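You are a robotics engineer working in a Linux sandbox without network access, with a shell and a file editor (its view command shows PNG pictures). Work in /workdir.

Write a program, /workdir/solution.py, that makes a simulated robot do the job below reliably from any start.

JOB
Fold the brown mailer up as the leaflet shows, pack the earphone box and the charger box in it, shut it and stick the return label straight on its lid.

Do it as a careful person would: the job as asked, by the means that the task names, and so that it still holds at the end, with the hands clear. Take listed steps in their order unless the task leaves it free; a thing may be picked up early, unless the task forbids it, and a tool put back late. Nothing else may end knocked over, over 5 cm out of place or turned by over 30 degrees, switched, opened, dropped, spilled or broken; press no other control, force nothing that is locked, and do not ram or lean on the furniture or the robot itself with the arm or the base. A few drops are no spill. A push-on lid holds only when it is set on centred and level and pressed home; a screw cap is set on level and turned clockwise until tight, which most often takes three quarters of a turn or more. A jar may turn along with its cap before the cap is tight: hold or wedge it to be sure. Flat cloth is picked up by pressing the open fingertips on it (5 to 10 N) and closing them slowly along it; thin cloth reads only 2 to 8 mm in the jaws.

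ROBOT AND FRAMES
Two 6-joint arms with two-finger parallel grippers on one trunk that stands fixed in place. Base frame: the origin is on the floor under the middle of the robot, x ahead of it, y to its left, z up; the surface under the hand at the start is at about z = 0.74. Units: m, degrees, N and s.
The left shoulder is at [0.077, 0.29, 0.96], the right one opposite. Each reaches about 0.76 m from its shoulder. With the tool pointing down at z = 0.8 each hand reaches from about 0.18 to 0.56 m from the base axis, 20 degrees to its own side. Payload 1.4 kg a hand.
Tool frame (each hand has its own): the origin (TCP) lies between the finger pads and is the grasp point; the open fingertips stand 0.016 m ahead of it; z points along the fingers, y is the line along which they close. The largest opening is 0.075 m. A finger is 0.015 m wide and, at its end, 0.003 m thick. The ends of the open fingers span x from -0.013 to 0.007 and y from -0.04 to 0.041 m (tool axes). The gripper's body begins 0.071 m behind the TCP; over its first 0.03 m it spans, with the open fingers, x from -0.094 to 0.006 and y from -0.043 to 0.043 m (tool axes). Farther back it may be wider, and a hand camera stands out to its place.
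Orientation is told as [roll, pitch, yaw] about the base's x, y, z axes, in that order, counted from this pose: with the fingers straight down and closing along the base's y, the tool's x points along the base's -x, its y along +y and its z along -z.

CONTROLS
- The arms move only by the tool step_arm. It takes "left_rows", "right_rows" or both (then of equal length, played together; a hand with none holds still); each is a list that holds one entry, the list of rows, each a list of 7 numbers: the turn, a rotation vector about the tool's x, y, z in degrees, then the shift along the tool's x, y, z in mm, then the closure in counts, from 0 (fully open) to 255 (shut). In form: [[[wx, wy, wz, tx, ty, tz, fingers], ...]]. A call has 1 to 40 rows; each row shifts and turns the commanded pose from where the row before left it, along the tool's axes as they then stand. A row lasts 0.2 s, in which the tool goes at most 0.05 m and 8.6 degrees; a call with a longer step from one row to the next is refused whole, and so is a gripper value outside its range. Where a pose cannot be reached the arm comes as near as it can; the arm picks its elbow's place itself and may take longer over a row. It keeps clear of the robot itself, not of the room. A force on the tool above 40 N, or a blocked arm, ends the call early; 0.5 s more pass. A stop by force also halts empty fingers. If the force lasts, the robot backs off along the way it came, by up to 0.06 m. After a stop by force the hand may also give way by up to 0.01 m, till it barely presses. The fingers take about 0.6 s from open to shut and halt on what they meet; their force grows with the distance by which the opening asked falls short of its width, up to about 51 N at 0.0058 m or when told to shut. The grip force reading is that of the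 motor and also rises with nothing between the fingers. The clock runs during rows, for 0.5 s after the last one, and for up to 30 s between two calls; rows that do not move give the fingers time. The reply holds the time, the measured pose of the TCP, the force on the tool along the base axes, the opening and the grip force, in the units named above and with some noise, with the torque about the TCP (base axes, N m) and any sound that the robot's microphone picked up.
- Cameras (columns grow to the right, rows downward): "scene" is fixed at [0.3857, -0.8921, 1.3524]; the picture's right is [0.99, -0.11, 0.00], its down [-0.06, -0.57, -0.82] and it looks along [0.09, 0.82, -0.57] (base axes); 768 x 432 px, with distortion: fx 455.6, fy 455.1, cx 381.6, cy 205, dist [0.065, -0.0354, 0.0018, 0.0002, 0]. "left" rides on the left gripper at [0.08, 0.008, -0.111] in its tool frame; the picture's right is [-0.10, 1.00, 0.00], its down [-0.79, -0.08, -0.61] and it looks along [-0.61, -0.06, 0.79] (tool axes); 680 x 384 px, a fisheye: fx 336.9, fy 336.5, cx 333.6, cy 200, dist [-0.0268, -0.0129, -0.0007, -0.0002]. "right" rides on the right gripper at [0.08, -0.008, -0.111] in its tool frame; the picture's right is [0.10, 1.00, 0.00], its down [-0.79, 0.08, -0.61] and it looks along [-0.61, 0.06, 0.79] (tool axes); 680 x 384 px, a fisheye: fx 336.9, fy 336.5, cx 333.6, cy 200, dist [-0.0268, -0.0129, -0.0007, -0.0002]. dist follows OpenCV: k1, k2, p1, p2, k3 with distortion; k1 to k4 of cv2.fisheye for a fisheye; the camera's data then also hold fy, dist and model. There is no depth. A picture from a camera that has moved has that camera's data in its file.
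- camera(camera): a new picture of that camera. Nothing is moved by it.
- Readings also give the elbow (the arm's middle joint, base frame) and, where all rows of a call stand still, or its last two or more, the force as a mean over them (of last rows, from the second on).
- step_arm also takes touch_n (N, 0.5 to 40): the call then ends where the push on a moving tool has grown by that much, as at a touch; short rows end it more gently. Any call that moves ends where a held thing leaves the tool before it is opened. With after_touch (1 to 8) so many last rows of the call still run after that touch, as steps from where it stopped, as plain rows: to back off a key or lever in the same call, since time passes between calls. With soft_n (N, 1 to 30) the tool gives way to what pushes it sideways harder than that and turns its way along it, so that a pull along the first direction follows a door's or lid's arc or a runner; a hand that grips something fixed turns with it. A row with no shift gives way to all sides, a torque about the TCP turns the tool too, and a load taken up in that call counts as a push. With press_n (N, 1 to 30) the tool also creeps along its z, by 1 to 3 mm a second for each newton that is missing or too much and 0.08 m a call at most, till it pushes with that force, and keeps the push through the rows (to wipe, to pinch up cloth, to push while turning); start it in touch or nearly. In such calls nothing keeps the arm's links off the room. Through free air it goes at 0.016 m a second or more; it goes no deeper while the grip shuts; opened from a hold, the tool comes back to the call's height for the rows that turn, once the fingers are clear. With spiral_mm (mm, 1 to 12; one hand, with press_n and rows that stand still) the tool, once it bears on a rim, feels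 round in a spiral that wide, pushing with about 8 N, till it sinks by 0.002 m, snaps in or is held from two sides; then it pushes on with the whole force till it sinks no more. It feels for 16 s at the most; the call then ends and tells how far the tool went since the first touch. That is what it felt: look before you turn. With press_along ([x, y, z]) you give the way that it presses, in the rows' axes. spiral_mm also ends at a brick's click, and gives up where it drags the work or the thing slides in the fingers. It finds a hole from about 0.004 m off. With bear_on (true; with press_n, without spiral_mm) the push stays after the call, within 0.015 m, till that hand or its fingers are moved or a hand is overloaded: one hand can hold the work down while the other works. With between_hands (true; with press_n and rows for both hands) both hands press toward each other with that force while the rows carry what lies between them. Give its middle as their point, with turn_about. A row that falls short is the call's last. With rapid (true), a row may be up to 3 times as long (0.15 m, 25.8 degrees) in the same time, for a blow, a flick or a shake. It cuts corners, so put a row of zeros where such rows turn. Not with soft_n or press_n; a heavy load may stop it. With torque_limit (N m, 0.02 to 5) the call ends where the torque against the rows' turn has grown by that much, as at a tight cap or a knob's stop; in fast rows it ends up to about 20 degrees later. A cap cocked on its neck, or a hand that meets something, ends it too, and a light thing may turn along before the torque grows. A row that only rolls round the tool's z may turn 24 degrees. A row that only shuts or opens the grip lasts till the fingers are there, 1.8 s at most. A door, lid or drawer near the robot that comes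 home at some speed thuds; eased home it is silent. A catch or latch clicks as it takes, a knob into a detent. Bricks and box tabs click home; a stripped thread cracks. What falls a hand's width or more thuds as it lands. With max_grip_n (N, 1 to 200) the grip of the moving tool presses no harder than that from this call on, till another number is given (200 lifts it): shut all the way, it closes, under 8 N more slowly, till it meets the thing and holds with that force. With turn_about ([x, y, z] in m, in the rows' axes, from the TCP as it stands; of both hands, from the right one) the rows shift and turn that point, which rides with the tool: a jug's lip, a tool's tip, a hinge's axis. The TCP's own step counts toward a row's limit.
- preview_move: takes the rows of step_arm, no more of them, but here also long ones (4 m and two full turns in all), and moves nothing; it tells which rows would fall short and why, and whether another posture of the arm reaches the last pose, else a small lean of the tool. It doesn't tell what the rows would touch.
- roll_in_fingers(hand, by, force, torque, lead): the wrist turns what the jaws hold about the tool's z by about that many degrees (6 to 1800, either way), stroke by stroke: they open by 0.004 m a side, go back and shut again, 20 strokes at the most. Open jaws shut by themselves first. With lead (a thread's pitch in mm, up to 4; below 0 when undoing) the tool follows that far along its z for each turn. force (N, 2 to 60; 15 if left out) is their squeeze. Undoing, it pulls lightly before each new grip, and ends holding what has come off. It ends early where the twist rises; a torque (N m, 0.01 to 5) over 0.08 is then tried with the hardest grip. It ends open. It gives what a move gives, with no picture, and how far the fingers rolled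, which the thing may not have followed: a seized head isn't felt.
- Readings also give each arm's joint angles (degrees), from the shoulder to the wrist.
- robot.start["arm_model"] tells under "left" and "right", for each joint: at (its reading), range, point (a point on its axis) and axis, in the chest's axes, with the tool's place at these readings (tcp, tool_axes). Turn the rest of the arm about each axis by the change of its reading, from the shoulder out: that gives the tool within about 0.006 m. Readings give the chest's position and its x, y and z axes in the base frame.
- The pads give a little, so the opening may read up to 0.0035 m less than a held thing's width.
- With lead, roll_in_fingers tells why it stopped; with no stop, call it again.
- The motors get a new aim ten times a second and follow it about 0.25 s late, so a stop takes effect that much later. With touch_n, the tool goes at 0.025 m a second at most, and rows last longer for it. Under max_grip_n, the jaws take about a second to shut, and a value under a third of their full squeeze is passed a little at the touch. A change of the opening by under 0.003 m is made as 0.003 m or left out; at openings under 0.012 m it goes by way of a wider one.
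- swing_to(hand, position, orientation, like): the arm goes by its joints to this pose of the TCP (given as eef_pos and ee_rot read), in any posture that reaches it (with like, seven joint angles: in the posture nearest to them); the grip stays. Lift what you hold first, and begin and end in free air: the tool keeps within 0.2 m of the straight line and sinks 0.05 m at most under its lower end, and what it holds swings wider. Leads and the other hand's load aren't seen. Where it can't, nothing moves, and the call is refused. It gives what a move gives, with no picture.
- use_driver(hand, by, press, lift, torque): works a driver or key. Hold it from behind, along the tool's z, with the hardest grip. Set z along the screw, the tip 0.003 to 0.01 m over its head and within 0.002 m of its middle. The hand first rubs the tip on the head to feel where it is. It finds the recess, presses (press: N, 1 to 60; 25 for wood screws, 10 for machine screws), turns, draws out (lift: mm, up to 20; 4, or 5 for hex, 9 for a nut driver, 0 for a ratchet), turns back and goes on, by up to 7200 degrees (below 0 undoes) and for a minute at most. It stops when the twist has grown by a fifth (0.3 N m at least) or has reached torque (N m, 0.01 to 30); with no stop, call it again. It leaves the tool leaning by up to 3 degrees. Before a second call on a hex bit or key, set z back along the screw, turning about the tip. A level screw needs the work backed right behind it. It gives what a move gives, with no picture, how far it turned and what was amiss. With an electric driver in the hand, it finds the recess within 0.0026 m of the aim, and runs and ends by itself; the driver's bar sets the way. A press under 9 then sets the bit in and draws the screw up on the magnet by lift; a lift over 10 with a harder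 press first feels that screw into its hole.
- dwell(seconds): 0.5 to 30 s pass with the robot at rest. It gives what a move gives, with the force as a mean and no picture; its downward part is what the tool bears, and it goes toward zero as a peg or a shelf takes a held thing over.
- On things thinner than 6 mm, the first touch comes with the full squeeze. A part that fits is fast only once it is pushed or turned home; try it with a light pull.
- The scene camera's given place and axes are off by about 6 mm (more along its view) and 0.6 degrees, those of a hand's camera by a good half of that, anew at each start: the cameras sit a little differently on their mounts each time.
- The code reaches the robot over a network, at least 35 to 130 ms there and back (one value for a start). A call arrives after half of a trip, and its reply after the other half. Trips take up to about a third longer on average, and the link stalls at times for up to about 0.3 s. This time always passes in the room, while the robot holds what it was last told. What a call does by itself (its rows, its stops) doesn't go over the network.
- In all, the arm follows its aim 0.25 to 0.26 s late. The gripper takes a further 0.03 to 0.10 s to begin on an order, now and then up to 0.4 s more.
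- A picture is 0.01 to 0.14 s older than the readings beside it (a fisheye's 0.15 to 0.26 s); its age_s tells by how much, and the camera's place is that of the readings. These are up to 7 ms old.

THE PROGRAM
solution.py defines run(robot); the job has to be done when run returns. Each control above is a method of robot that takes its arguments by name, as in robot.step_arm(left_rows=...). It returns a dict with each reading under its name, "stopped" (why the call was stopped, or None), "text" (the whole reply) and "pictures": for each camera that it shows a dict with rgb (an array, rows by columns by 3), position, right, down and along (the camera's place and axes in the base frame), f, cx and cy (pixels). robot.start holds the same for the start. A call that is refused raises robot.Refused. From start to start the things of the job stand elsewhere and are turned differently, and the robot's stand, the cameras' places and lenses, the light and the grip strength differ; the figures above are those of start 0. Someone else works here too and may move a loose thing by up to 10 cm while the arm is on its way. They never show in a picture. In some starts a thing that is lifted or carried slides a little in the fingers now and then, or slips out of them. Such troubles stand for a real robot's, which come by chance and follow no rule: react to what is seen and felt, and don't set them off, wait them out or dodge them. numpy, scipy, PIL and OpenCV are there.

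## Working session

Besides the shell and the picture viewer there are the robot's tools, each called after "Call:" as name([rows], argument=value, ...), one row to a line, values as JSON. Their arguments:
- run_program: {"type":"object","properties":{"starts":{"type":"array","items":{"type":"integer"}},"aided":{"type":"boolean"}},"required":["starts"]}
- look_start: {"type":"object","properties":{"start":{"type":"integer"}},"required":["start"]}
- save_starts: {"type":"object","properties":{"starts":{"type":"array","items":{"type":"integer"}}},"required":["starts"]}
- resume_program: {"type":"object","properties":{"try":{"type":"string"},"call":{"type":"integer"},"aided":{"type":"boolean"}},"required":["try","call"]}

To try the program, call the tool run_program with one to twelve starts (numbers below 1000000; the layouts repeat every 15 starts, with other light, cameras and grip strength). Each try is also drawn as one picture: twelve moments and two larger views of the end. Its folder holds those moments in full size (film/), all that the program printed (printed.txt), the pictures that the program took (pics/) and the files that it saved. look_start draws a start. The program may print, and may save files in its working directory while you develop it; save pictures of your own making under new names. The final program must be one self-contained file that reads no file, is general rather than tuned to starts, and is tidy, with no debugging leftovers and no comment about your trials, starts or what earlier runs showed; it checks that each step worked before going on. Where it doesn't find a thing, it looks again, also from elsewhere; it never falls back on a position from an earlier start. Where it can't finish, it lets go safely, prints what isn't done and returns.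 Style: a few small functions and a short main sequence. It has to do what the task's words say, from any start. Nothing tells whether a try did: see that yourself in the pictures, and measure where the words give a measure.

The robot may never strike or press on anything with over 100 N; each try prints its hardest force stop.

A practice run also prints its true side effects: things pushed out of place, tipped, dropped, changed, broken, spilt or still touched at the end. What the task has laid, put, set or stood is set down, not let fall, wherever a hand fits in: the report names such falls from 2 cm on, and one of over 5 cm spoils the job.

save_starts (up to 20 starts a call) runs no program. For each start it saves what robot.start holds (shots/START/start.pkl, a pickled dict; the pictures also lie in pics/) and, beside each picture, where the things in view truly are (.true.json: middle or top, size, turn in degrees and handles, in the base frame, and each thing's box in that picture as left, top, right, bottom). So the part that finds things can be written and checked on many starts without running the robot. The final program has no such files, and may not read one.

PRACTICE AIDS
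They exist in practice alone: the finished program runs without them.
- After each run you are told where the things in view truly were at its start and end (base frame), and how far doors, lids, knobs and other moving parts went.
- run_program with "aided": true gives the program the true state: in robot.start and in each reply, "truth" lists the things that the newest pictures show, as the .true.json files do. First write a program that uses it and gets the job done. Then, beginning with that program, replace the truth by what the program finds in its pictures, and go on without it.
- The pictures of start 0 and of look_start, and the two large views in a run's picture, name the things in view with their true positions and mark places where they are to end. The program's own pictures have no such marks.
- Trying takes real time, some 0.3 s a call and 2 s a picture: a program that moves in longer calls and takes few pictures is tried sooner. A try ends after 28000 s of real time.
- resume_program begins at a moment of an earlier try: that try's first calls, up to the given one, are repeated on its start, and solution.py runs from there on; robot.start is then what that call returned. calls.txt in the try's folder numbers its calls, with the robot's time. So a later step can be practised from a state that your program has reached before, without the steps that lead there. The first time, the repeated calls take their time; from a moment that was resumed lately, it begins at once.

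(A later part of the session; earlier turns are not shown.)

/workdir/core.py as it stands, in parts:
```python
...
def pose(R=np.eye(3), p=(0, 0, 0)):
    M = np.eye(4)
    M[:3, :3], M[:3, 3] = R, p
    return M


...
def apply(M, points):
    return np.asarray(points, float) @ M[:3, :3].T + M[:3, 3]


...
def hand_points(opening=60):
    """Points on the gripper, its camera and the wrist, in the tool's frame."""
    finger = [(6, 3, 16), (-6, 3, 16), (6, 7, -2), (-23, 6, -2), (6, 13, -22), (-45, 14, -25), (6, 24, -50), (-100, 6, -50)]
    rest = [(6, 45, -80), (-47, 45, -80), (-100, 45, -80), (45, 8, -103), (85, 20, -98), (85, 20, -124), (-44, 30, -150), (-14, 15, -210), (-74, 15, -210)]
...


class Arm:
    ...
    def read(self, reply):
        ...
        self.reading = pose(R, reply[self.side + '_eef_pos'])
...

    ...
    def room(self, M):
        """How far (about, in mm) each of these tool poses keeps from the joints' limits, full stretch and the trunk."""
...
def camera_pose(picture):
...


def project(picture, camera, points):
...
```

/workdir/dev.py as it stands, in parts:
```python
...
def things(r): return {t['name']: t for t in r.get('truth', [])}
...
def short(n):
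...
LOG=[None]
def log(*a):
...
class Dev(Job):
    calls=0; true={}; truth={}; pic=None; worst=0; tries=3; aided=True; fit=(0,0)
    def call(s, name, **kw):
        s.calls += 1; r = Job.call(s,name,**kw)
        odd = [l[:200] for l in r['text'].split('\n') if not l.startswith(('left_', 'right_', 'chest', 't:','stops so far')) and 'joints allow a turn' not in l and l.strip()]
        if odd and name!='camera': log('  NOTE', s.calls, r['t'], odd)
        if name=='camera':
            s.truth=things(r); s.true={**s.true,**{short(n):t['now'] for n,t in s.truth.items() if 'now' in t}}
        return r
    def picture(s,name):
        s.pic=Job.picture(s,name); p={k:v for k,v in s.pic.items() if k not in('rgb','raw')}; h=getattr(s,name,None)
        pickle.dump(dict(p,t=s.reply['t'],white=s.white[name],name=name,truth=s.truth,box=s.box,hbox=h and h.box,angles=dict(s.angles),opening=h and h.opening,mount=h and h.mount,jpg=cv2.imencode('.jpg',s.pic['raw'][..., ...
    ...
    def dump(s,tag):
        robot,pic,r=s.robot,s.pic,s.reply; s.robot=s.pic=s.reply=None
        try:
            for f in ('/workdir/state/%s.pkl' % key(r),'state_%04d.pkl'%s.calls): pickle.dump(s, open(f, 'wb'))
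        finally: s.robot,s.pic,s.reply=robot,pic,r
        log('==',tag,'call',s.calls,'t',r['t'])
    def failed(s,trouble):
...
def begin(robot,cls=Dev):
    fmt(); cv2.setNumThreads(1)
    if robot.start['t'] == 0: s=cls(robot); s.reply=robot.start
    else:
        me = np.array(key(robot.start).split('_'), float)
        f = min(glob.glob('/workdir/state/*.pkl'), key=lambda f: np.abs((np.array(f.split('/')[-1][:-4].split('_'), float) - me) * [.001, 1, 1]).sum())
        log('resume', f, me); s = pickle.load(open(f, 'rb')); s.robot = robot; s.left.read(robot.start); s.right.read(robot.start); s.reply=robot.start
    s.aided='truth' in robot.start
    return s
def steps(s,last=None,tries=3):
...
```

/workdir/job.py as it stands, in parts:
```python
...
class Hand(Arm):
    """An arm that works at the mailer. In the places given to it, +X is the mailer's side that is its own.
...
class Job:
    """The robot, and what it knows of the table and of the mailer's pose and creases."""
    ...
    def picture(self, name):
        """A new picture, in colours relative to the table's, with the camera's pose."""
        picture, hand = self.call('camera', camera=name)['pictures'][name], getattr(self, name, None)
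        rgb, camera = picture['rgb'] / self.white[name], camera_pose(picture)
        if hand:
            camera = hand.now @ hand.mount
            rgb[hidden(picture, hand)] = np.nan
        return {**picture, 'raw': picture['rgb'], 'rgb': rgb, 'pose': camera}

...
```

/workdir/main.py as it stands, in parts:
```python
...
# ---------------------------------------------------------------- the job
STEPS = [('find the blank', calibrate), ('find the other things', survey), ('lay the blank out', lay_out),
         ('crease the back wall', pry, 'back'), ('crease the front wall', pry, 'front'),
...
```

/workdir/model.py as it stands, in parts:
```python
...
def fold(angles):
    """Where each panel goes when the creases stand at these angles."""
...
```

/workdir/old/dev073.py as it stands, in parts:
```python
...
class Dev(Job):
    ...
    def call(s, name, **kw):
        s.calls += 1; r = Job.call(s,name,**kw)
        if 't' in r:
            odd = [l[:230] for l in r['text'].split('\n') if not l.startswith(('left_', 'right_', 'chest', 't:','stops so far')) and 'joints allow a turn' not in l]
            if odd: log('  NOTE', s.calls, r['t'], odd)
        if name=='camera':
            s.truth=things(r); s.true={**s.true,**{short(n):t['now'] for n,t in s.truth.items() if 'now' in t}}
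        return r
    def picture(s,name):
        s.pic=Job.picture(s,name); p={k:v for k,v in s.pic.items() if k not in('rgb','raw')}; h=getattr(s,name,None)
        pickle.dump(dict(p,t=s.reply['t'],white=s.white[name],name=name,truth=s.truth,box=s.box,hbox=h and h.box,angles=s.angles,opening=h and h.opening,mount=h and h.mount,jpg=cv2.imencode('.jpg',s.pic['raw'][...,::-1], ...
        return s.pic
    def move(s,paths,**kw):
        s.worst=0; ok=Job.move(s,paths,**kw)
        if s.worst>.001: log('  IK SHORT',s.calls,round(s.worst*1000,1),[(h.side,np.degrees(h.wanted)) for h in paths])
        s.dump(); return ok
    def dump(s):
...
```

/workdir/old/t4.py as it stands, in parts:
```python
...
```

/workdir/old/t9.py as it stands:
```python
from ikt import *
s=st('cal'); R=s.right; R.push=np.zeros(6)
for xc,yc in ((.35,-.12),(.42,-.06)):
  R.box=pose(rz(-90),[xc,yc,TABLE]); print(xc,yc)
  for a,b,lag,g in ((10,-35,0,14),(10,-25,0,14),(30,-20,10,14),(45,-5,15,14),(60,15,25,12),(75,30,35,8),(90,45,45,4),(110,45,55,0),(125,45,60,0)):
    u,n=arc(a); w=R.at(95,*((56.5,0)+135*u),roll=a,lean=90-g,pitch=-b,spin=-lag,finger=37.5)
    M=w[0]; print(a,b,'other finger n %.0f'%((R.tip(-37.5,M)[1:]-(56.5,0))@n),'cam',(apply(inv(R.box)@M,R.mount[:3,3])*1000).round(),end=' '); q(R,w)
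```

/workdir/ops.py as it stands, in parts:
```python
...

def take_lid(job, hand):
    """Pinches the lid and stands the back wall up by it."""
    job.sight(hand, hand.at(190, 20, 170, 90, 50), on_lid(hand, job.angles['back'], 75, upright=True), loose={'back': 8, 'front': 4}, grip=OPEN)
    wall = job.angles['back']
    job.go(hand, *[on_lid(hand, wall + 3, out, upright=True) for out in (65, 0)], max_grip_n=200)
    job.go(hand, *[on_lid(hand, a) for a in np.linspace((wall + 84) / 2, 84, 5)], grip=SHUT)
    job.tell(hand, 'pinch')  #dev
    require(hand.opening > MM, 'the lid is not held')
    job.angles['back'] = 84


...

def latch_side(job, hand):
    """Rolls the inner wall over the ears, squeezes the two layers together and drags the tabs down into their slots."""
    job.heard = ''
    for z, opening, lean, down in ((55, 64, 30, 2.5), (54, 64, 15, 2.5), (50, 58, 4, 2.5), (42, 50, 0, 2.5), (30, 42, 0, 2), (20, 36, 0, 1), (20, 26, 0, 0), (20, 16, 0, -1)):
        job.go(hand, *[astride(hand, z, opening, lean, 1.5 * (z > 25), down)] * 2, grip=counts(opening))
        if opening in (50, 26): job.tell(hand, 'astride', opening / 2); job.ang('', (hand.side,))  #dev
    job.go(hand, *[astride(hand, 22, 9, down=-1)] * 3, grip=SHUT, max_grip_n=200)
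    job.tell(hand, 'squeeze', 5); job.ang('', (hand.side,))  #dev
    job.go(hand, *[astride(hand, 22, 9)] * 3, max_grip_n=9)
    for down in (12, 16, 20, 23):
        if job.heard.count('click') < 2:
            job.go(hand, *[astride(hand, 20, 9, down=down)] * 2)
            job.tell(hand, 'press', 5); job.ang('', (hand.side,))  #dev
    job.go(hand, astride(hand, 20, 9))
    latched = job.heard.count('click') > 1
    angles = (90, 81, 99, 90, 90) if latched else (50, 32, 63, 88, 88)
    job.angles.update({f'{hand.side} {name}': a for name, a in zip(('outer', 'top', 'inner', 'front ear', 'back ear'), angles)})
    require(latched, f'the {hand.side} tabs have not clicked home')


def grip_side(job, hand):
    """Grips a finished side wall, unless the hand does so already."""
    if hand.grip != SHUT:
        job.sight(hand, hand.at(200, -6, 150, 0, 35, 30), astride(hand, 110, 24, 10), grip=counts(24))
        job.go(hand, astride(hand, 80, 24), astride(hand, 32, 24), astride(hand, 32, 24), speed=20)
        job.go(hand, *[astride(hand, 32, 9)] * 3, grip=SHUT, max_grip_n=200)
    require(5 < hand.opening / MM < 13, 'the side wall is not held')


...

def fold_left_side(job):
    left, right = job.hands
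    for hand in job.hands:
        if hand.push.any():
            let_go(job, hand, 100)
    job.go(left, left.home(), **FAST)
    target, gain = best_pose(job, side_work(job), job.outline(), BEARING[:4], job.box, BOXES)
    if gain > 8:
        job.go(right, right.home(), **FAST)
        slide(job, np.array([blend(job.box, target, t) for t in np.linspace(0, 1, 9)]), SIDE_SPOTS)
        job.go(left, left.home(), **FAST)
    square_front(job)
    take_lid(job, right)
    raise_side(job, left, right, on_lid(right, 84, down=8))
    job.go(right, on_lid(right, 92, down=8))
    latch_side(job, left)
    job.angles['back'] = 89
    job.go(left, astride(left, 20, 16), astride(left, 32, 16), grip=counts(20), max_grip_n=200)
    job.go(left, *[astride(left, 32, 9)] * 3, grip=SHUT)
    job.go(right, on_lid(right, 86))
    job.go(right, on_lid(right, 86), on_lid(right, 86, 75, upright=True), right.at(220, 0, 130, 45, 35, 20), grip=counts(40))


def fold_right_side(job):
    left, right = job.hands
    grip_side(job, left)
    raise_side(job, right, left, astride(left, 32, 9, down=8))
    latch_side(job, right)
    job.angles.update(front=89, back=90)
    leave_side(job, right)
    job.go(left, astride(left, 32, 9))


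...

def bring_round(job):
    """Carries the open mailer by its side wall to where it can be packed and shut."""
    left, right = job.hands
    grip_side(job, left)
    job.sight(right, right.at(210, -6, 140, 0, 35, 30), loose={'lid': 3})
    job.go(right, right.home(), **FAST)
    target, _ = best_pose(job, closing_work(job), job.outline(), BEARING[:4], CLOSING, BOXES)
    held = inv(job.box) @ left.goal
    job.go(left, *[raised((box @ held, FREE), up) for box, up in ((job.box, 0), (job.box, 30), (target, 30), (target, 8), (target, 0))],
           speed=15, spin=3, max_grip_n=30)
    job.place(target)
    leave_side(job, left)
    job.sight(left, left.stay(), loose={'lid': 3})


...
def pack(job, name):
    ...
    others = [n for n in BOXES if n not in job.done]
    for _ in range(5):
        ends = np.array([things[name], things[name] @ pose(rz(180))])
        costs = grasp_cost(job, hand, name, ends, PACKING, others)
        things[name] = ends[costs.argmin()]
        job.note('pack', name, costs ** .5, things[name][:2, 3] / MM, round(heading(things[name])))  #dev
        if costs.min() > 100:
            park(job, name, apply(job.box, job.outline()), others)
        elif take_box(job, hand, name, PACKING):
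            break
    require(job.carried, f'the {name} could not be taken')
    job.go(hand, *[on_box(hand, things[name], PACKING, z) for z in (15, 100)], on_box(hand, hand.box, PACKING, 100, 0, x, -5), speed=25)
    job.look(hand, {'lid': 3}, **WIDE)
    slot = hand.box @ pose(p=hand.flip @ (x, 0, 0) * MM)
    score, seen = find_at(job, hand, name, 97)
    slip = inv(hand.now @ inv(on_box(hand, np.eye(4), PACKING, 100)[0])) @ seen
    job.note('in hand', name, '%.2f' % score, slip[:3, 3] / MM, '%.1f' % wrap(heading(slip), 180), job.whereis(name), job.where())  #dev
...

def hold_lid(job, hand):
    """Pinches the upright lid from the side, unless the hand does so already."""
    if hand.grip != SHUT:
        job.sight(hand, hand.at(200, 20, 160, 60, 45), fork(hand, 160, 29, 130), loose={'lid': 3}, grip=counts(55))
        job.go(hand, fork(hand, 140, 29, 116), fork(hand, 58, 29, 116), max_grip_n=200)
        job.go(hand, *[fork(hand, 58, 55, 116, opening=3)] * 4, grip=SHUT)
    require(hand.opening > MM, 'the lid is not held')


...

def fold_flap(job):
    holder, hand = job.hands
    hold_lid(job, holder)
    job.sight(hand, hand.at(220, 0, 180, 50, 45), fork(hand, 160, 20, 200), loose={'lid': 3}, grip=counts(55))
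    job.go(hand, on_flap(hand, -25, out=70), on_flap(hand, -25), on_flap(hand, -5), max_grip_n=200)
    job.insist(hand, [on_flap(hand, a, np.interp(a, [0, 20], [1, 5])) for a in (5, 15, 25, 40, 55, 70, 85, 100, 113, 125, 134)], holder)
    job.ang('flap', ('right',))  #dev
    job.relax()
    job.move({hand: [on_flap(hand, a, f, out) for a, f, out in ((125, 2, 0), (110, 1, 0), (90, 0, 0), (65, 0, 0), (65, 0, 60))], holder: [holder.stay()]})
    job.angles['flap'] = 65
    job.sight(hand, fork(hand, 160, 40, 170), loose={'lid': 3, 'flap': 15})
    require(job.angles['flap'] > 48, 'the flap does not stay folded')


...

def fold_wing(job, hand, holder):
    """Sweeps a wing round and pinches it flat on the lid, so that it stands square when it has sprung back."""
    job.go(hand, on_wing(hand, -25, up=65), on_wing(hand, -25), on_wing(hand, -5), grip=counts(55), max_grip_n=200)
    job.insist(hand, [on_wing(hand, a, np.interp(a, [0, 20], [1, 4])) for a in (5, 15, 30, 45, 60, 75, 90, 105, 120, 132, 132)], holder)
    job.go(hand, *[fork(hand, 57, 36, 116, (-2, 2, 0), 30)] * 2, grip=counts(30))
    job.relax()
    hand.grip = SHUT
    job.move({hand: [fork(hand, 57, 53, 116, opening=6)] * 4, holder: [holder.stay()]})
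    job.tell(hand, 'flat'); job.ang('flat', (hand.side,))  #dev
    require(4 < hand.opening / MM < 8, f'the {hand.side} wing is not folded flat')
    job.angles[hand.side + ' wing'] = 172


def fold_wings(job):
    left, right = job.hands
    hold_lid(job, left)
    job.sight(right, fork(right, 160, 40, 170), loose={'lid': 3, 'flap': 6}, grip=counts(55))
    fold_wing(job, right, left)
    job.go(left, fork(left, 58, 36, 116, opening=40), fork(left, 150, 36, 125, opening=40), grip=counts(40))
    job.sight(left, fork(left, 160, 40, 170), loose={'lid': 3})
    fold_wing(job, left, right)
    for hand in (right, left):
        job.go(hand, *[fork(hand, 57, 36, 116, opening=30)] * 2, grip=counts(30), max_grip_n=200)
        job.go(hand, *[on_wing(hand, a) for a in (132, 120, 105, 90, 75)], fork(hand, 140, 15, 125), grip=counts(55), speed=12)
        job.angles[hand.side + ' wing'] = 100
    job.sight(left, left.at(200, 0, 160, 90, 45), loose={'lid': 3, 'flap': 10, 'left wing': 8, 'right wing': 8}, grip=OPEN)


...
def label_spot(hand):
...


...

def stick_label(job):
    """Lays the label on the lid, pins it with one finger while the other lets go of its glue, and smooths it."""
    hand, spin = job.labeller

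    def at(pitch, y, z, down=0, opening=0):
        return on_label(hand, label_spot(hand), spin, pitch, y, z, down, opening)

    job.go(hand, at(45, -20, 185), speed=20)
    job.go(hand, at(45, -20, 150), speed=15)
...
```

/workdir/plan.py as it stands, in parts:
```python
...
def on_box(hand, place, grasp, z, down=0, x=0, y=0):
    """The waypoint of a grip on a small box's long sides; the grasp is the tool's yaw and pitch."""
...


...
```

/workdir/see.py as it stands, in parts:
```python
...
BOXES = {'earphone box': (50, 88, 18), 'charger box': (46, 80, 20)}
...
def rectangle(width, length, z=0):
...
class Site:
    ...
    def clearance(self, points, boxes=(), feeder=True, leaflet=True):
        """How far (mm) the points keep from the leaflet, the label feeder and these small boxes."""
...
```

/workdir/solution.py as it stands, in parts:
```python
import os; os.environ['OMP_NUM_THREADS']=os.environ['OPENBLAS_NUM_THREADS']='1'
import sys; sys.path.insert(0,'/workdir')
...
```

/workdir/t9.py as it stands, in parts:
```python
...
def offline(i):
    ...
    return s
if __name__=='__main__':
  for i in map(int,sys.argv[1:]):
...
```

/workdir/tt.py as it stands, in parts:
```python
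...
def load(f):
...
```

Call:
run_program(starts=[210,212,215,218,219], aided=true)

```text
start 210: the program ran to its end; ended at 0 s after 1 calls; force stops 0; side effects: none; picture: runs/074_start210/film.png
truly, at the start (base frame, m): brown mailer middle [0.408, -0.189, 0.741], turned -163.0 degrees; earphone box middle [0.379, 0.149, 0.749], turned -128.0 degrees; brown mailer inside top [0.41, -0.192, 0.743], turned -163.0 degrees; charger box middle [0.389, 0.008, 0.75], turned 146.0 degrees; return label middle [0.587, 0.131, 0.815], turned -89.0 degrees; brown mailer right outer wall middle [0.287, -0.226, 0.741], turned to -0.0 degrees (shut 90.0, open 0.0); brown mailer right wall top middle [0.252, -0.236, 0.741], turned to -0.0 degrees (shut 90.0, open 0.0); brown mailer right back ear middle [0.324, -0.307, 0.741], turned to 0.0 degrees (shut 90.0, open 0.0); brown mailer right front ear middle [0.273, -0.137, 0.741], turned to -0.0 degrees (shut 90.0, open 0.0); brown mailer right inner wall middle [0.217, -0.247, 0.741], turned to -0.0 degrees (shut 90.0, open 0.0); brown mailer back wall middle [0.435, -0.275, 0.741], turned to -0.0 degrees (shut 90.0, open 0.0); brown mailer front wall middle [0.382, -0.103, 0.741], turned to 0.0 degrees (shut 90.0, open 0.0); brown mailer right lid wing middle [0.358, -0.39, 0.741], turned to 0.0 degrees (shut 90.0, open 0.0); brown mailer lid middle [0.46, -0.359, 0.741], turned to -0.0 degrees (shut 90.0, open 0.0); brown mailer left outer wall middle [0.53, -0.152, 0.741], turned to -0.0 degrees (shut 90.0, open 0.0); brown mailer left back ear middle [0.544, -0.24, 0.741], turned to 0.0 degrees (shut 90.0, open 0.0)
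truly, at the end (base frame, m): brown mailer middle [0.408, -0.189, 0.741], turned -163.0 degrees; earphone box middle [0.379, 0.149, 0.749], turned -128.0 degrees; brown mailer inside top [0.41, -0.192, 0.743], turned -163.0 degrees; charger box middle [0.389, 0.008, 0.75], turned 146.0 degrees; return label middle [0.587, 0.131, 0.815], turned -89.0 degrees; brown mailer right outer wall middle [0.287, -0.226, 0.741], turned to -0.0 degrees (shut 90.0, open 0.0); brown mailer right wall top middle [0.252, -0.236, 0.741], turned to -0.0 degrees (shut 90.0, open 0.0); brown mailer right back ear middle [0.324, -0.307, 0.741], turned to 0.0 degrees (shut 90.0, open 0.0); brown mailer right front ear middle [0.273, -0.137, 0.741], turned to -0.0 degrees (shut 90.0, open 0.0); brown mailer right inner wall middle [0.217, -0.247, 0.741], turned to -0.0 degrees (shut 90.0, open 0.0); brown mailer back wall middle [0.435, -0.275, 0.741], turned to -0.0 degrees (shut 90.0, open 0.0); brown mailer front wall middle [0.382, -0.103, 0.741], turned to 0.0 degrees (shut 90.0, open 0.0); brown mailer right lid wing middle [0.358, -0.39, 0.741], turned to 0.0 degrees (shut 90.0, open 0.0); brown mailer lid middle [0.46, -0.359, 0.741], turned to -0.0 degrees (shut 90.0, open 0.0); brown mailer left outer wall middle [0.53, -0.152, 0.741], turned to -0.0 degrees (shut 90.0, open 0.0); brown mailer left back ear middle [0.544, -0.24, 0.741], turned to 0.0 degrees (shut 90.0, open 0.0)
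truly, parts that move: brown mailer right outer wall turns from 90 (shut) to 0 (open) degrees: -0 at the start, -0 to -0 on the way, -0 at the end; brown mailer right wall top turns from 90 (shut) to 0 (open) degrees: -0 at the start, -0 to -0 on the way, -0 at the end; brown mailer right back ear turns from 90 (shut) to 0 (open) degrees: 0 at the start, 0 to 0 on the way, 0 at the end; brown mailer right front ear turns from 90 (shut) to 0 (open) degrees: -0 at the start, -0 to -0 on the way, -0 at the end; brown mailer right inner wall turns from 90 (shut) to 0 (open) degrees: -0 at the start, -0 to -0 on the way, -0 at the end; brown mailer back wall turns from 90 (shut) to 0 (open) degrees: -0 at the start, -0 to -0 on the way, -0 at the end; brown mailer front wall turns from 90 (shut) to 0 (open) degrees: 0 at the start, 0 to 0 on the way, 0 at the end; brown mailer right lid wing turns from 90 (shut) to 0 (open) degrees: 0 at the start, 0 to 0 on the way, 0 at the end
crash in find the blank

start 212: the program ran to its end; ended at 0 s after 1 calls; force stops 0; side effects: none; picture: runs/074_start212/film.png
truly, at the start (base frame, m): brown mailer middle [0.477, -0.172, 0.741], turned -176.0 degrees; earphone box middle [0.359, 0.197, 0.749], turned 2.0 degrees; brown mailer inside top [0.477, -0.176, 0.743], turned -176.0 degrees; charger box middle [0.368, 0.036, 0.75], turned 29.0 degrees; return label middle [0.52, 0.122, 0.815], turned -121.0 degrees; brown mailer right wall top middle [0.313, -0.185, 0.741], turned to -0.0 degrees (shut 90.0, open 0.0); brown mailer right front ear middle [0.355, -0.093, 0.741], turned to -0.0 degrees (shut 90.0, open 0.0); brown mailer right inner wall middle [0.277, -0.187, 0.741], turned to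 -0.0 degrees (shut 90.0, open 0.0); brown mailer right outer wall middle [0.35, -0.182, 0.741], turned to -0.0 degrees (shut 90.0, open 0.0); brown mailer right back ear middle [0.368, -0.269, 0.741], turned to 0.0 degrees (shut 90.0, open 0.0); label feeder middle [0.555, 0.101, 0.777], turned -121.0 degrees; brown mailer front wall middle [0.47, -0.083, 0.741], turned to 0.0 degrees (shut 90.0, open 0.0); brown mailer back wall middle [0.483, -0.262, 0.741], turned to -0.0 degrees (shut 90.0, open 0.0); brown mailer right lid wing middle [0.383, -0.358, 0.741], turned to 0.0 degrees (shut 90.0, open 0.0); brown mailer left front ear middle [0.585, -0.075, 0.741], turned to -0.0 degrees (shut 90.0, open 0.0); brown mailer lid middle [0.49, -0.35, 0.741], turned to -0.0 degrees (shut 90.0, open 0.0)
truly, at the end (base frame, m): brown mailer middle [0.477, -0.172, 0.741], turned -176.0 degrees; earphone box middle [0.359, 0.197, 0.749], turned 2.0 degrees; brown mailer inside top [0.477, -0.176, 0.743], turned -176.0 degrees; charger box middle [0.368, 0.036, 0.75], turned 29.0 degrees; return label middle [0.52, 0.122, 0.815], turned -121.0 degrees; brown mailer right wall top middle [0.313, -0.185, 0.741], turned to -0.0 degrees (shut 90.0, open 0.0); brown mailer right front ear middle [0.355, -0.093, 0.741], turned to -0.0 degrees (shut 90.0, open 0.0); brown mailer right inner wall middle [0.277, -0.187, 0.741], turned to -0.0 degrees (shut 90.0, open 0.0); brown mailer right outer wall middle [0.35, -0.182, 0.741], turned to -0.0 degrees (shut 90.0, open 0.0); brown mailer right back ear middle [0.368, -0.269, 0.741], turned to 0.0 degrees (shut 90.0, open 0.0); label feeder middle [0.555, 0.101, 0.777], turned -121.0 degrees; brown mailer front wall middle [0.47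, -0.083, 0.741], turned to 0.0 degrees (shut 90.0, open 0.0); brown mailer back wall middle [0.483, -0.262, 0.741], turned to -0.0 degrees (shut 90.0, open 0.0); brown mailer right lid wing middle [0.383, -0.358, 0.741], turned to 0.0 degrees (shut 90.0, open 0.0); brown mailer left front ear middle [0.585, -0.075, 0.741], turned to -0.0 degrees (shut 90.0, open 0.0); brown mailer lid middle [0.49, -0.35, 0.741], turned to -0.0 degrees (shut 90.0, open 0.0)
truly, parts that move: brown mailer right wall top turns from 90 (shut) to 0 (open) degrees: -0 at the start, -0 to -0 on the way, -0 at the end; brown mailer right front ear turns from 90 (shut) to 0 (open) degrees: -0 at the start, -0 to -0 on the way, -0 at the end; brown mailer right inner wall turns from 90 (shut) to 0 (open) degrees: -0 at the start, -0 to -0 on the way, -0 at the end; brown mailer right outer wall turns from 90 (shut) to 0 (open) degrees: -0 at the start, -0 to -0 on the way, -0 at the end; brown mailer right back ear turns from 90 (shut) to 0 (open) degrees: 0 at the start, 0 to 0 on the way, 0 at the end; brown mailer front wall turns from 90 (shut) to 0 (open) degrees: 0 at the start, 0 to 0 on the way, 0 at the end; brown mailer back wall turns from 90 (shut) to 0 (open) degrees: -0 at the start, -0 to -0 on the way, -0 at the end; brown mailer right lid wing turns from 90 (shut) to 0 (open) degrees: 0 at the start, 0 to 0 on the way, 0 at the end
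crash in find the blank

start 215: the program ran to its end; ended at 0 s after 1 calls; force stops 0; side effects: none; picture: runs/074_start215/film.png
truly, at the start (base frame, m): brown mailer middle [0.533, -0.334, 0.741], turned 27.0 degrees; earphone box middle [0.476, 0.034, 0.749], turned 94.0 degrees; brown mailer inside top [0.532, -0.33, 0.743], turned 27.0 degrees; charger box middle [0.56, 0.105, 0.75], turned -70.0 degrees; return label middle [0.658, 0.105, 0.815], turned -112.0 degrees; brown mailer left lid wing middle [0.357, -0.224, 0.741], turned to 0.0 degrees (shut 90.0, open 0.0); brown mailer tuck flap middle [0.413, -0.099, 0.741], turned to -0.0 degrees (shut 90.0, open 0.0); brown mailer lid middle [0.452, -0.175, 0.741], turned to -0.0 degrees (shut 90.0, open 0.0); brown mailer left back ear middle [0.391, -0.307, 0.741], turned to 0.0 degrees (shut 90.0, open 0.0); brown mailer back wall middle [0.492, -0.253, 0.741], turned to -0.0 degrees (shut 90.0, open 0.0); brown mailer left wall top middle [0.388, -0.408, 0.741], turned to -0.0 degrees (shut 90.0, open 0.0); brown mailer left outer wall middle [0.42, -0.392, 0.741], turned to -0.0 degrees (shut 90.0, open 0.0); brown mailer left inner wall middle [0.355, -0.425, 0.741], turned to -0.0 degrees (shut 90.0, open 0.0); brown mailer right lid wing middle [0.547, -0.126, 0.741], turned to 0.0 degrees (shut 90.0, open 0.0); brown mailer right back ear middle [0.595, -0.202, 0.741], turned to 0.0 degrees (shut 90.0, open 0.0); brown mailer left front ear middle [0.471, -0.465, 0.741], turned to -0.0 degrees (shut 90.0, open 0.0)
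truly, at the end (base frame, m): brown mailer middle [0.533, -0.334, 0.741], turned 27.0 degrees; earphone box middle [0.476, 0.034, 0.749], turned 94.0 degrees; brown mailer inside top [0.532, -0.33, 0.743], turned 27.0 degrees; charger box middle [0.56, 0.105, 0.75], turned -70.0 degrees; return label middle [0.658, 0.105, 0.815], turned -112.0 degrees; brown mailer left lid wing middle [0.357, -0.224, 0.741], turned to 0.0 degrees (shut 90.0, open 0.0); brown mailer tuck flap middle [0.413, -0.099, 0.741], turned to -0.0 degrees (shut 90.0, open 0.0); brown mailer lid middle [0.452, -0.175, 0.741], turned to -0.0 degrees (shut 90.0, open 0.0); brown mailer left back ear middle [0.391, -0.307, 0.741], turned to 0.0 degrees (shut 90.0, open 0.0); brown mailer back wall middle [0.492, -0.253, 0.741], turned to -0.0 degrees (shut 90.0, open 0.0); brown mailer left wall top middle [0.388, -0.408, 0.741], turned to -0.0 degrees (shut 90.0, open 0.0); brown mailer left outer wall middle [0.42, -0.392, 0.741], turned to -0.0 degrees (shut 90.0, open 0.0); brown mailer left inner wall middle [0.355, -0.425, 0.741], turned to -0.0 degrees (shut 90.0, open 0.0); brown mailer right lid wing middle [0.547, -0.126, 0.741], turned to 0.0 degrees (shut 90.0, open 0.0); brown mailer right back ear middle [0.595, -0.202, 0.741], turned to 0.0 degrees (shut 90.0, open 0.0); brown mailer left front ear middle [0.471, -0.465, 0.741], turned to -0.0 degrees (shut 90.0, open 0.0)
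truly, parts that move: brown mailer left lid wing turns from 90 (shut) to 0 (open) degrees: 0 at the start, 0 to 0 on the way, 0 at the end; brown mailer tuck flap turns from 90 (shut) to 0 (open) degrees: -0 at the start, -0 to -0 on the way, -0 at the end; brown mailer lid turns from 90 (shut) to 0 (open) degrees: -0 at the start, -0 to -0 on the way, -0 at the end; brown mailer left back ear turns from 90 (shut) to 0 (open) degrees: 0 at the start, 0 to 0 on the way, 0 at the end; brown mailer back wall turns from 90 (shut) to 0 (open) degrees: -0 at the start, -0 to -0 on the way, -0 at the end; brown mailer left wall top turns from 90 (shut) to 0 (open) degrees: -0 at the start, -0 to -0 on the way, -0 at the end; brown mailer left outer wall turns from 90 (shut) to 0 (open) degrees: -0 at the start, -0 to -0 on the way, -0 at the end; brown mailer left inner wall turns from 90 (shut) to 0 (open) degrees: -0 at the start, -0 to -0 on the way, -0 at the end
crash in find the blank

start 218: the program ran to its end; ended at 0 s after 1 calls; force stops 0; side effects: none; picture: runs/074_start218/film.png
truly, at the start (base frame, m): brown mailer middle [0.346, -0.119, 0.741], turned -91.0 degrees; earphone box middle [0.285, 0.273, 0.749], turned 2.0 degrees; brown mailer inside top [0.35, -0.119, 0.743], turned -91.0 degrees; charger box middle [0.406, 0.283, 0.75], turned -30.0 degrees; return label middle [0.547, 0.166, 0.815], turned -59.0 degrees; brown mailer front wall middle [0.256, -0.118, 0.741], turned to 0.0 degrees (shut 90.0, open 0.0); brown mailer left front ear middle [0.259, -0.003, 0.741], turned to -0.0 degrees (shut 90.0, open 0.0); brown mailer left inner wall middle [0.348, 0.081, 0.741], turned to 0.0 degrees (shut 90.0,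 open 0.0); brown mailer left outer wall middle [0.347, 0.008, 0.741], turned to -0.0 degrees (shut 90.0, open 0.0); brown mailer left wall top middle [0.348, 0.045, 0.741], turned to 0.0 degrees (shut 90.0, open 0.0); label feeder middle [0.582, 0.187, 0.777], turned -59.0 degrees; brown mailer right front ear middle [0.257, -0.233, 0.741], turned to -0.0 degrees (shut 90.0, open 0.0); brown mailer back wall middle [0.436, -0.12, 0.741], turned to -0.0 degrees (shut 90.0, open 0.0); brown mailer right outer wall middle [0.345, -0.246, 0.741], turned to -0.0 degrees (shut 90.0, open 0.0); brown mailer left back ear middle [0.436, -0.005, 0.741], turned to 0.0 degrees (shut 90.0, open 0.0); brown mailer right wall top middle [0.345, -0.283, 0.741], turned to 0.0 degrees (shut 90.0, open 0.0)
truly, at the end (base frame, m): brown mailer middle [0.346, -0.119, 0.741], turned -91.0 degrees; earphone box middle [0.285, 0.273, 0.749], turned 2.0 degrees; brown mailer inside top [0.35, -0.119, 0.743], turned -91.0 degrees; charger box middle [0.406, 0.283, 0.75], turned -30.0 degrees; return label middle [0.547, 0.166, 0.815], turned -59.0 degrees; brown mailer front wall middle [0.256, -0.118, 0.741], turned to 0.0 degrees (shut 90.0, open 0.0); brown mailer left front ear middle [0.259, -0.003, 0.741], turned to -0.0 degrees (shut 90.0, open 0.0); brown mailer left inner wall middle [0.348, 0.081, 0.741], turned to 0.0 degrees (shut 90.0, open 0.0); brown mailer left outer wall middle [0.347, 0.008, 0.741], turned to -0.0 degrees (shut 90.0, open 0.0); brown mailer left wall top middle [0.348, 0.045, 0.741], turned to 0.0 degrees (shut 90.0, open 0.0); label feeder middle [0.582, 0.187, 0.777], turned -59.0 degrees; brown mailer right front ear middle [0.257, -0.233, 0.741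], turned to -0.0 degrees (shut 90.0, open 0.0); brown mailer back wall middle [0.436, -0.12, 0.741], turned to -0.0 degrees (shut 90.0, open 0.0); brown mailer right outer wall middle [0.345, -0.246, 0.741], turned to -0.0 degrees (shut 90.0, open 0.0); brown mailer left back ear middle [0.436, -0.005, 0.741], turned to 0.0 degrees (shut 90.0, open 0.0); brown mailer right wall top middle [0.345, -0.283, 0.741], turned to 0.0 degrees (shut 90.0, open 0.0)
truly, parts that move: brown mailer front wall turns from 90 (shut) to 0 (open) degrees: 0 at the start, 0 to 0 on the way, 0 at the end; brown mailer left front ear turns from 90 (shut) to 0 (open) degrees: -0 at the start, -0 to -0 on the way, -0 at the end; brown mailer left inner wall turns from 90 (shut) to 0 (open) degrees: 0 at the start, 0 to 0 on the way, 0 at the end; brown mailer left outer wall turns from 90 (shut) to 0 (open) degrees: -0 at the start, -0 to -0 on the way, -0 at the end; brown mailer left wall top turns from 90 (shut) to 0 (open) degrees: 0 at the start, 0 to 0 on the way, 0 at the end; brown mailer right front ear turns from 90 (shut) to 0 (open) degrees: -0 at the start, -0 to -0 on the way, -0 at the end; brown mailer back wall turns from 90 (shut) to 0 (open) degrees: -0 at the start, -0 to -0 on the way, -0 at the end; brown mailer right outer wall turns from 90 (shut) to 0 (open) degrees: -0 at the start, -0 to -0 on the way, -0 at the end
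crash in find the blank

start 219: the program ran to its end; ended at 0 s after 1 calls; force stops 0; side effects: none; picture: runs/074_start219/film.png
truly, at the start (base frame, m): brown mailer middle [0.342, -0.126, 0.741], turned -66.0 degrees; earphone box middle [0.225, 0.214, 0.749], turned -97.0 degrees; brown mailer inside top [0.345, -0.124, 0.743], turned -66.0 degrees; charger box middle [0.411, 0.144, 0.75], turned -121.0 degrees; return label middle [0.518, 0.157, 0.815], turned -102.0 degrees; brown mailer left inner wall middle [0.259, 0.056, 0.741], turned to 0.0 degrees (shut 90.0, open 0.0); brown mailer left back ear middle [0.375, 0.015, 0.741], turned to 0.0 degrees (shut 90.0, open 0.0); brown mailer left lid wing middle [0.46, 0.045, 0.741], turned to 0.0 degrees (shut 90.0, open 0.0); brown mailer left wall top middle [0.274, 0.023, 0.741], turned to 0.0 degrees (shut 90.0, open 0.0); label feeder middle [0.558, 0.148, 0.777], turned -102.0 degrees; brown mailer left front ear middle [0.213, -0.058, 0.741], turned to -0.0 degrees (shut 90.0, open 0.0); brown mailer front wall middle [0.26, -0.163, 0.741], turned to 0.0 degrees (shut 90.0, open 0.0); brown mailer left outer wall middle [0.289, -0.01, 0.741], turned to -0.0 degrees (shut 90.0, open 0.0); green day flag middle [0.532, 0.343, 0.77], turned -90.0 degrees; brown mailer back wall middle [0.424, -0.089, 0.741], turned to -0.0 degrees (shut 90.0, open 0.0); brown mailer right front ear middle [0.308, -0.267, 0.741], turned to -0.0 degrees (shut 90.0, open 0.0)
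truly, at the end (base frame, m): brown mailer middle [0.342, -0.126, 0.741], turned -66.0 degrees; earphone box middle [0.225, 0.214, 0.749], turned -97.0 degrees; brown mailer inside top [0.345, -0.124, 0.743], turned -66.0 degrees; charger box middle [0.411, 0.144, 0.75], turned -121.0 degrees; return label middle [0.518, 0.157, 0.815], turned -102.0 degrees; brown mailer left inner wall middle [0.259, 0.056, 0.741], turned to 0.0 degrees (shut 90.0, open 0.0); brown mailer left back ear middle [0.375, 0.015, 0.741], turned to 0.0 degrees (shut 90.0, open 0.0); brown mailer left lid wing middle [0.46, 0.045, 0.741], turned to 0.0 degrees (shut 90.0, open 0.0); brown mailer left wall top middle [0.274, 0.023, 0.741], turned to 0.0 degrees (shut 90.0, open 0.0); label feeder middle [0.558, 0.148, 0.777], turned -102.0 degrees; brown mailer left front ear middle [0.213, -0.058, 0.741], turned to -0.0 degrees (shut 90.0, open 0.0); brown mailer front wall middle [0.26, -0.163, 0.741], turned to 0.0 degrees (shut 90.0, open 0.0); brown mailer left outer wall middle [0.289, -0.01, 0.741], turned to -0.0 degrees (shut 90.0, open 0.0); green day flag middle [0.532, 0.343, 0.77], turned -90.0 degrees; brown mailer back wall middle [0.424, -0.089, 0.741], turned to -0.0 degrees (shut 90.0, open 0.0); brown mailer right front ear middle [0.308, -0.267, 0.741], turned to -0.0 degrees (shut 90.0, open 0.0)
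truly, parts that move: brown mailer left inner wall turns from 90 (shut) to 0 (open) degrees: 0 at the start, 0 to 0 on the way, 0 at the end; brown mailer left back ear turns from 90 (shut) to 0 (open) degrees: 0 at the start, 0 to 0 on the way, 0 at the end; brown mailer left lid wing turns from 90 (shut) to 0 (open) degrees: 0 at the start, 0 to 0 on the way, 0 at the end; brown mailer left wall top turns from 90 (shut) to 0 (open) degrees: 0 at the start, 0 to 0 on the way, 0 at the end; brown mailer left front ear turns from 90 (shut) to 0 (open) degrees: -0 at the start, -0 to -0 on the way, -0 at the end; brown mailer front wall turns from 90 (shut) to 0 (open) degrees: 0 at the start, 0 to 0 on the way, 0 at the end; brown mailer left outer wall turns from 90 (shut) to 0 (open) degrees: -0 at the start, -0 to -0 on the way, -0 at the end; brown mailer back wall turns from 90 (shut) to 0 (open) degrees: -0 at the start, -0 to -0 on the way, -0 at the end
crash in find the blank
```

```bash
cd /workdir; tail -8 runs/074_start210/log.txt; python3 - <<'EOF'
import pickle
st=pickle.load(open('/workdir/shots/8/start.pkl','rb')); print(st.keys()); print({k:v for k,v in st['pictures']['left'].items() if k!='rgb'})
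EOF
grep -n "camera" runs/071_start8/calls.txt | head -3
```

```text
  File "/workdir/job.py", line 102, in call
    hand.read(reply)
    ~~~~~~~~~^^^^^^^
  File "/workdir/core.py", line 156, in read
    R = Rotation.from_euler('xyz', reply[self.side + '_ee_rot'], degrees=True).as_matrix() @ DOWN
                                   ~~~~~^^^^^^^^^^^^^^^^^^^^^^^
KeyError: 'left_ee_rot'

dict_keys(['stopped', 'text', 't', 'left_eef_pos', 'left_ee_rot', 'left_contact_force', 'left_ft_torque', 'left_opening', 'left_grasp_force', 'left_joint angles', 'left_elbow', 'right_eef_pos', 'right_ee_rot', 'right_contact_force', 'right_ft_torque', 'right_opening', 'right_grasp_force', 'right_joint angles', 'right_elbow', 'chest position', 'chest axes', 'pictures', 'arm_model'])
{'position': array([0.2462, 0.2331, 1.0647]), 'right': array([0.0967, 0.9954, 0.0035]), 'down': array([ 0.7835, -0.0783,  0.6165]), 'along': array([ 0.6139, -0.0568, -0.7873]), 'f': 336.9, 'cx': 333.6, 'cy': 200.0, 'fy': 336.5, 'dist': array([-0.0268, -0.0129, -0.0007, -0.0002]), 'model': 'fisheye', 'age_s': 0.184}
4:4 3.4 s camera
7:7 5.9 s camera
10:10 8.3 s camera
```

```bash
cd /workdir; python3 - <<'EOF'
s=open('job.py').read()
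s=s.replace("""        picture, hand = self.call('camera', camera=name)['pictures'][name], getattr(self, name, None)
""","""        picture, hand = self.robot.camera(camera=name)['pictures'][name], getattr(self, name, None)
""")
open('job.py','w').write(s)
s=open('dev.py').read()
s=s.replace("""        if odd and name!='camera': log('  NOTE', s.calls, r['t'], odd)
        if name=='camera':
            s.truth=things(r); s.true={**s.true,**{short(n):t['now'] for n,t in s.truth.items() if 'now' in t}}
        return r
    def picture(s,name):
        s.pic=Job.picture(s,name);""","""        if odd: log('  NOTE', s.calls, r['t'], odd)
        s.last=s.calls
        return r
    def picture(s,name):
        robot=s.robot
        class Tap:
            def camera(**kw):
                s.calls+=1; r=robot.camera(**kw); s.truth=things(r); s.true={**s.true,**{short(n):t['now'] for n,t in s.truth.items() if 'now' in t}}; return r
        s.robot=Tap
        try: s.pic=Job.picture(s,name)
        finally: s.robot=robot
       """)
s=s.replace("log('==',tag,'call',s.calls,'t',r['t'])","log('==',tag,'resume at',s.last,'t',r['t'])")
s=s.replace("s.reply=robot.start\n    s.aided","s.reply=robot.start; s.calls=s.last\n    s.aided").replace("calls=0; true={}","calls=0; last=0; true={}")
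open('dev.py','w').write(s)
EOF
cat > mock.py <<'EOF'
# kinematic stand-in for smoke tests: the world is what the job believes
import os; os.environ['OMP_NUM_THREADS']=os.environ['OPENBLAS_NUM_THREADS']='1'
from t9 import *
import dev, inspect
class Mock:
    class Refused(Exception): pass
    def __init__(m,i):
        m.world=offline(i); m.start=dict(m.world.robot.start); m.t=0; m.op={'left':75,'right':75}; m.job=None; m.near={}
    def callers(m): return [f.name for f in traceback.extract_stack()]
    def reply(m,text=''):
        r={'t':m.t,'text':text,'stopped':None}
        for h in m.job.hands:
            M=h.fk(h.wanted); s=h.side
            r.update({s+'_eef_pos':M[:3,3],s+'_ee_rot':Rotation.from_matrix(M[:3,:3]@DOWN).as_euler('xyz',degrees=True),s+'_joint angles':np.insert(np.degrees(h.wanted),2,0),s+'_opening':m.op[s]*MM,s+'_contact_force':np.zeros(3),s+'_ft_torque':np.zeros(3)})
        return r
    def step_arm(m,**kw):
        c=m.callers()
        for s in m.op:
            if s+'_rows' in kw:
                rows=kw[s+'_rows'][0]; assert 0<len(rows)<=40; g=rows[-1][6]; assert isinstance(g,int) and 0<=g<=255
                w={'pry':63,'take_box':48,'pack':48,'park':48,'latch_side':9,'grip_side':9,'fold_left_side':9,'fold_right_side':9,'bring_round':9,'fold_wing':5.4,'hold_lid':2,'take_lid':2,'fold_flap':2,'fold_wings':2}
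                m.op[s]=max(75*(1-g/255),([w[k] for k in c[::-1] if k in w]+[0])[0]*(g==255))
        m.t+=.5+.2*len(rows)
        return m.reply('heard: click, click' if 'latch_side' in c else '')
    def swing_to(m,**kw): return m.reply()
    def camera(m,camera):
        j=m.job; p=dict(m.start['pictures'][camera]); h=getattr(j,camera,None); C=h.now@h.given_mount if h else camera_pose(p)
        known='find the other things' in j.done; w=j if known else m.world; E=m.world.site.edges
        im=np.full(p['rgb'].shape,.3,np.float32)
        def poly(P,col):
            P=np.array(P); P=np.concatenate([np.linspace(a,b,12) for a,b in zip(P,np.roll(P,-1,0))])
            cv2.fillPoly(im,[np.rint(project(p,C,P)*8).clip(-1e5,1e5).astype(np.int32)],col,cv2.LINE_8,3)
        x0,y1,y0,x1=E['near'][0,3],E['left'][1,3],E['right'][1,3],E['leaflet'][0,3]
        poly([(x0,y0,TABLE),(x1,y0,TABLE),(x1,y1,TABLE),(x0,y1,TABLE)],(1,1,1)); poly([(x1,y0,TABLE),(x1+.1,y0,TABLE+.2),(x1+.1,y1,TABLE+.2),(x1,y1,TABLE)],(1.3,1.25,1.1))
        for n,M in fold(w.angles).items():
            for z in (0,1.5,3): poly(apply(w.box@M,np.c_[PANELS[n][3],[z]*len(PANELS[n][3])]*MM),(.8,.62,.45))
        T=dict(w.site.things)
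        if 'pack' in m.callers() and 'take_box' not in m.callers():
            n=[n for n in SLOTS if n not in j.done][0]; T[n]=j.left.now@inv(on_box(j.left,np.eye(4),PACKING,3)[0]) if j.carried else j.box@pose(p=(-SLOTS[n]*MM,0,.003))
        for n,col in zip(BOXES,((.15,.6,.6),(1,.45,.15))):
            for z in np.linspace(0,BOXES[n][2],8): poly(apply(T[n],rectangle(*BOXES[n][:2],z)*MM),col)
        F=T['label']
        for z in np.linspace(0,74,12): poly(apply(F,(rectangle(120,118,z)+(0,40,0))*MM),(.2,.2,.2))
        if 'stick_label' in m.callers(): F=label_spot(j.right)@pose(p=(0,0,-.005))
        poly(apply(F,rectangle(60,85,75)*MM),(1.2,1.2,1.2))
        for y in range(-30,31,15): poly(apply(F,(rectangle(44,3,75)+(0,y,0))*MM),(.1,.1,.1))
        p['rgb']=(im*j.white[camera]).clip(0,255).astype(np.uint8)
        return {'pictures':{camera:p}}
def watch(m,j):
    # reports how near the hands come to each other and to the things
    adv=Arm.advance
    def advance(h,M,push):
        S=adv(h,M,push); o=j.left if h is j.right else j.right; c=[f for f in m.callers() if f not in('advance','move','go','sight','insist','<dictcomp>','callers','view','look')][-1]
        P=apply(M,hand_points(75*(1-h.grip/255)))
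        checks={'hand':cKDTree(P).query(apply(o.goal,hand_points(75*(1-o.grip/255))))[0].min()/MM-35,'room':h.room(M)+3,'site':m.world.site.clearance(P[(P[:,2]<.95)]).min()-3 if (P[:,2]<.95).any() and 'label' not in c else 9}
        for k,v in checks.items():
            if v<0: m.near[c,h.side[0],k]=min(m.near.get((c,h.side[0],k),0),round(float(v)))
        return S
    Hand.advance=advance
if __name__=='__main__':
    os.makedirs('/tmp/mock',exist_ok=True)
    for i in map(int,sys.argv[1:]):
        os.chdir('/workdir'); LOG[0]=None; m=Mock(i); os.chdir('/tmp/mock'); open('log.txt','w'); t0=time.time()
        j=m.job=Dev(m); j.aided=False; j.reply=m.start; Dev.dump=lambda s,tag: log('==',tag,s.reply['t']); import plan; plan.mount_shift=lambda *a: np.zeros(3)
        watch(m,j); steps(j,tries=1); os.rename('log.txt','log%d.txt'%i)
        print(i,'t %.0f calls %d real %.0f'%(m.t,j.calls,time.time()-t0),' '.join('%s/%s/%s%d'%(*k,v) for k,v in m.near.items()))
EOF
timeout 550 python3 mock.py 8; tail -12 /tmp/mock/log8.txt | cut -c1-220
```

```text
gave up: fold the flap the mailer is not to be seen
8 t 432 calls 327 real 39 fold_back/r/room-28 fold_ears/r/room-2 retreat/l/room-14
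gripped  306 l tip [305.1 -99.4   2.6] goal [305.1 -99.4   2.6] F [0. 0. 0.] op 48.0
look 309 l  122 0.76 d [-0.   0.3  0. ] box [349. -19.] -95  lid 0(?)
  311 in hand earphone box 0.69 [ 0.2  1.  -0.2] 0.1  
set down 312 l tip [ 31. -15.   6.] goal [ 31. -15.   6.] F [0. 0. 0.] op 48.0
  316 packed earphone box 0.82 [ -6.   44.9  -5.9 -43.1 -55.9 -43.1 -56.   44.9]  
== DONE pack the earphone box (cpu 3) 413.99999999999966
  319 second guess 44 0.1476510067114094 (38, np.float64(0.1357142857142857)) [348. -18.] -95.05999152466165
look 319 l BAD 44 0.15 d [0. 0. 0.] box [349. -19.] -95  lid 0(?)
!! FAILED 319 the mailer is not to be seen ['fold_flap:371', 'hold_lid:357', 'sight:215', 'require:85']
== failure 418.19999999999965
  IK SHORT 322 2.6 [('l', array([  -8.,   34.,   87.,   83.,   24., -117.]))]
GAVE UP fold the flap the mailer is not to be seen
```

```bash
cd /workdir; grep "^look" runs/071_start8/printed.txt | cut -c1-150 | head -8; grep -v "^look\|^edge\|^top\|^astride\|^press" /tmp/mock/log8.txt | cut -c1-200 | head -40; python3 -c "
import cv2,numpy as np
cv2.imwrite('pics/a.png',np.hstack([cv2.imread('/tmp/mock/look_0319.jpg'),cv2.imread('runs/071_start8/look_379.jpg')]))"
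```

```text
look 341 right True 101 0.59 moved [  8.7 -31.7 -34.3] box [ 371.5 -176.5] -93.0 lid -2(0)
look 346 left True 108 0.63 moved [ 4.1 -2.5  3.5] box [391.3 -59.4] -101.8 lid -0(1)
look 355 left True 173 0.83 moved [ 3.5  1.6 -3.6] box [390.6 -60.2] -101.6 lid 0(1)
look 370 left True 155 0.80 moved [ -0.7  -3.7 -35.7] box [390.3 -60.8] -101.5 lid -0(1)
look 379 left True 483 0.93 moved [-2.7 -1.4  2.1] box [390.6 -60.4] -102.3 lid -1(1)
look 384 right True 189 0.64 moved [21.5  1.1  3.4] box [390.1 -41. ] -101.2 lid -1(1)
look 404 right True 147 0.53 moved [-24.6  -3.5  -3.7] box [392.8 -63.4] -102.5 lid -2(2) flap 68(67)
look 426 left True 279 0.86 moved [ 5.  -6.1  1.3] box [392.8 -65.2] -104.4 lid -2(1)
  30 sights right 9 9 [0. 0. 0.]
  58 sights left 9 9 [0. 0. 0.]
  58 calibrated [1.7 0.3 0.5 0.2 0.4 0.6 0.3 0.2 0.4 1.  0.2 0.7 0.3 0.5 0.3 0.6 0.2 0.3] [ 345.5 -118.9] -91.03870402046408  [ 0.2  0.3 -0.3  0.   0.  -0.1] [ 0.2  0.2  0.  -0.2  0.3  0.9]
== DONE find the blank (cpu 5) 65.10000000000001
  72 near 0.56 [ 194. -100.] 180.0
  72 left 0.59 [470. 353.] 90.0
  72 right 0.60 [ 470. -381.] -90.0
  72 leaflet 1.00 [ 682. -100.] 0.0
  72 things [('earphone box', '0.97', array([285., 273.]), -89), ('charger box', '0.87', array([406., 283.]), -120), ('label', '0.77', array([547., 166.]), -59)]
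== DONE find the other things (cpu 2) 79.80000000000004
  72 best pose [ 360. -200.] -90 cost 10 now 31 room 4 @33 clear 40 support 31 free 28
  72 best pose [ 400. -100.] -95 cost 0 now 42 room 18 @1 clear 42 support 142 free 69
  72 best pose [350. -20.] -95 cost 0 now 59 room 19 @3 clear 16 support 92 free 138
  72 gap charger box 22
  72 gap earphone box 38
  76 spots [-190.    0.  125.    0.] cost 0
  79 stroke to [ 360. -200.] -90
  82 stroke to [ 360. -200.] -90
== DONE lay the blank out (cpu 6) 94.60000000000004
== DONE crease the back wall (cpu 1) 120.70000000000007
== DONE crease the front wall (cpu 1) 138.50000000000009
bite     127 r tip [ -20.  -122.     2.6] goal [ -20.  -122.     2.6] F [0. 0. 0.] op 75.0
over 31 -4.6 135 r tip [-20.  -11.3  36.3] goal [-20.  -11.3  36.3] F [0. 0. 0.] op 75.0
== DONE stand the front wall up (cpu 1) 161.50000000000014
bite     146 r tip [ 90.  222.4  16.3] goal [ 90.  222.4  16.3] F [0. 0. 0.] op 0.0
over 31 -4.6 154 r tip [45.  11.3 36.3] goal [45.  11.3 36.3] F [0. 0. 0.] op 0.0
  IK SHORT 156 5.6 [('r', array([ -25.,   21.,  107.,   63.,   63., -117.]))]
== DONE stand the back wall up (cpu 1) 192.50000000000017
== DONE turn the right ears in (cpu 1) 218.50000000000014
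== DONE turn the left ears in (cpu 2) 251.9000000000001
  189 best pose [ 400. -100.] -95 cost 0 now 41 room 18 @1 clear 23 support 142 free 69
  190 spots [-215.  -10.  155.  -30.] cost 0
  193 stroke to [ 400. -100.] -95
  196 stroke to [ 400. -100.] -95
pinch    212 r tip [ 77.   70.4 134.9] goal [ 77.   70.4 134.9] F [0. 0. 0.] op 2.0
half     219 l tip [169.5  -6.4  86.5] goal [169.5  -6.4  86.5] F [0. 0. 0.] op 9.0
span     221 l tip [95.  -6.1 54.9] goal [95.  -6.1 54.9] F [0. 0. 0.] op 64.1
  NOTE 223 305.20000000000005 ['heard: click, click']
  NOTE 224 306.50000000000006 ['heard: click, click']
  NOTE 225 307.80000000000007 ['heard: click, click']
```

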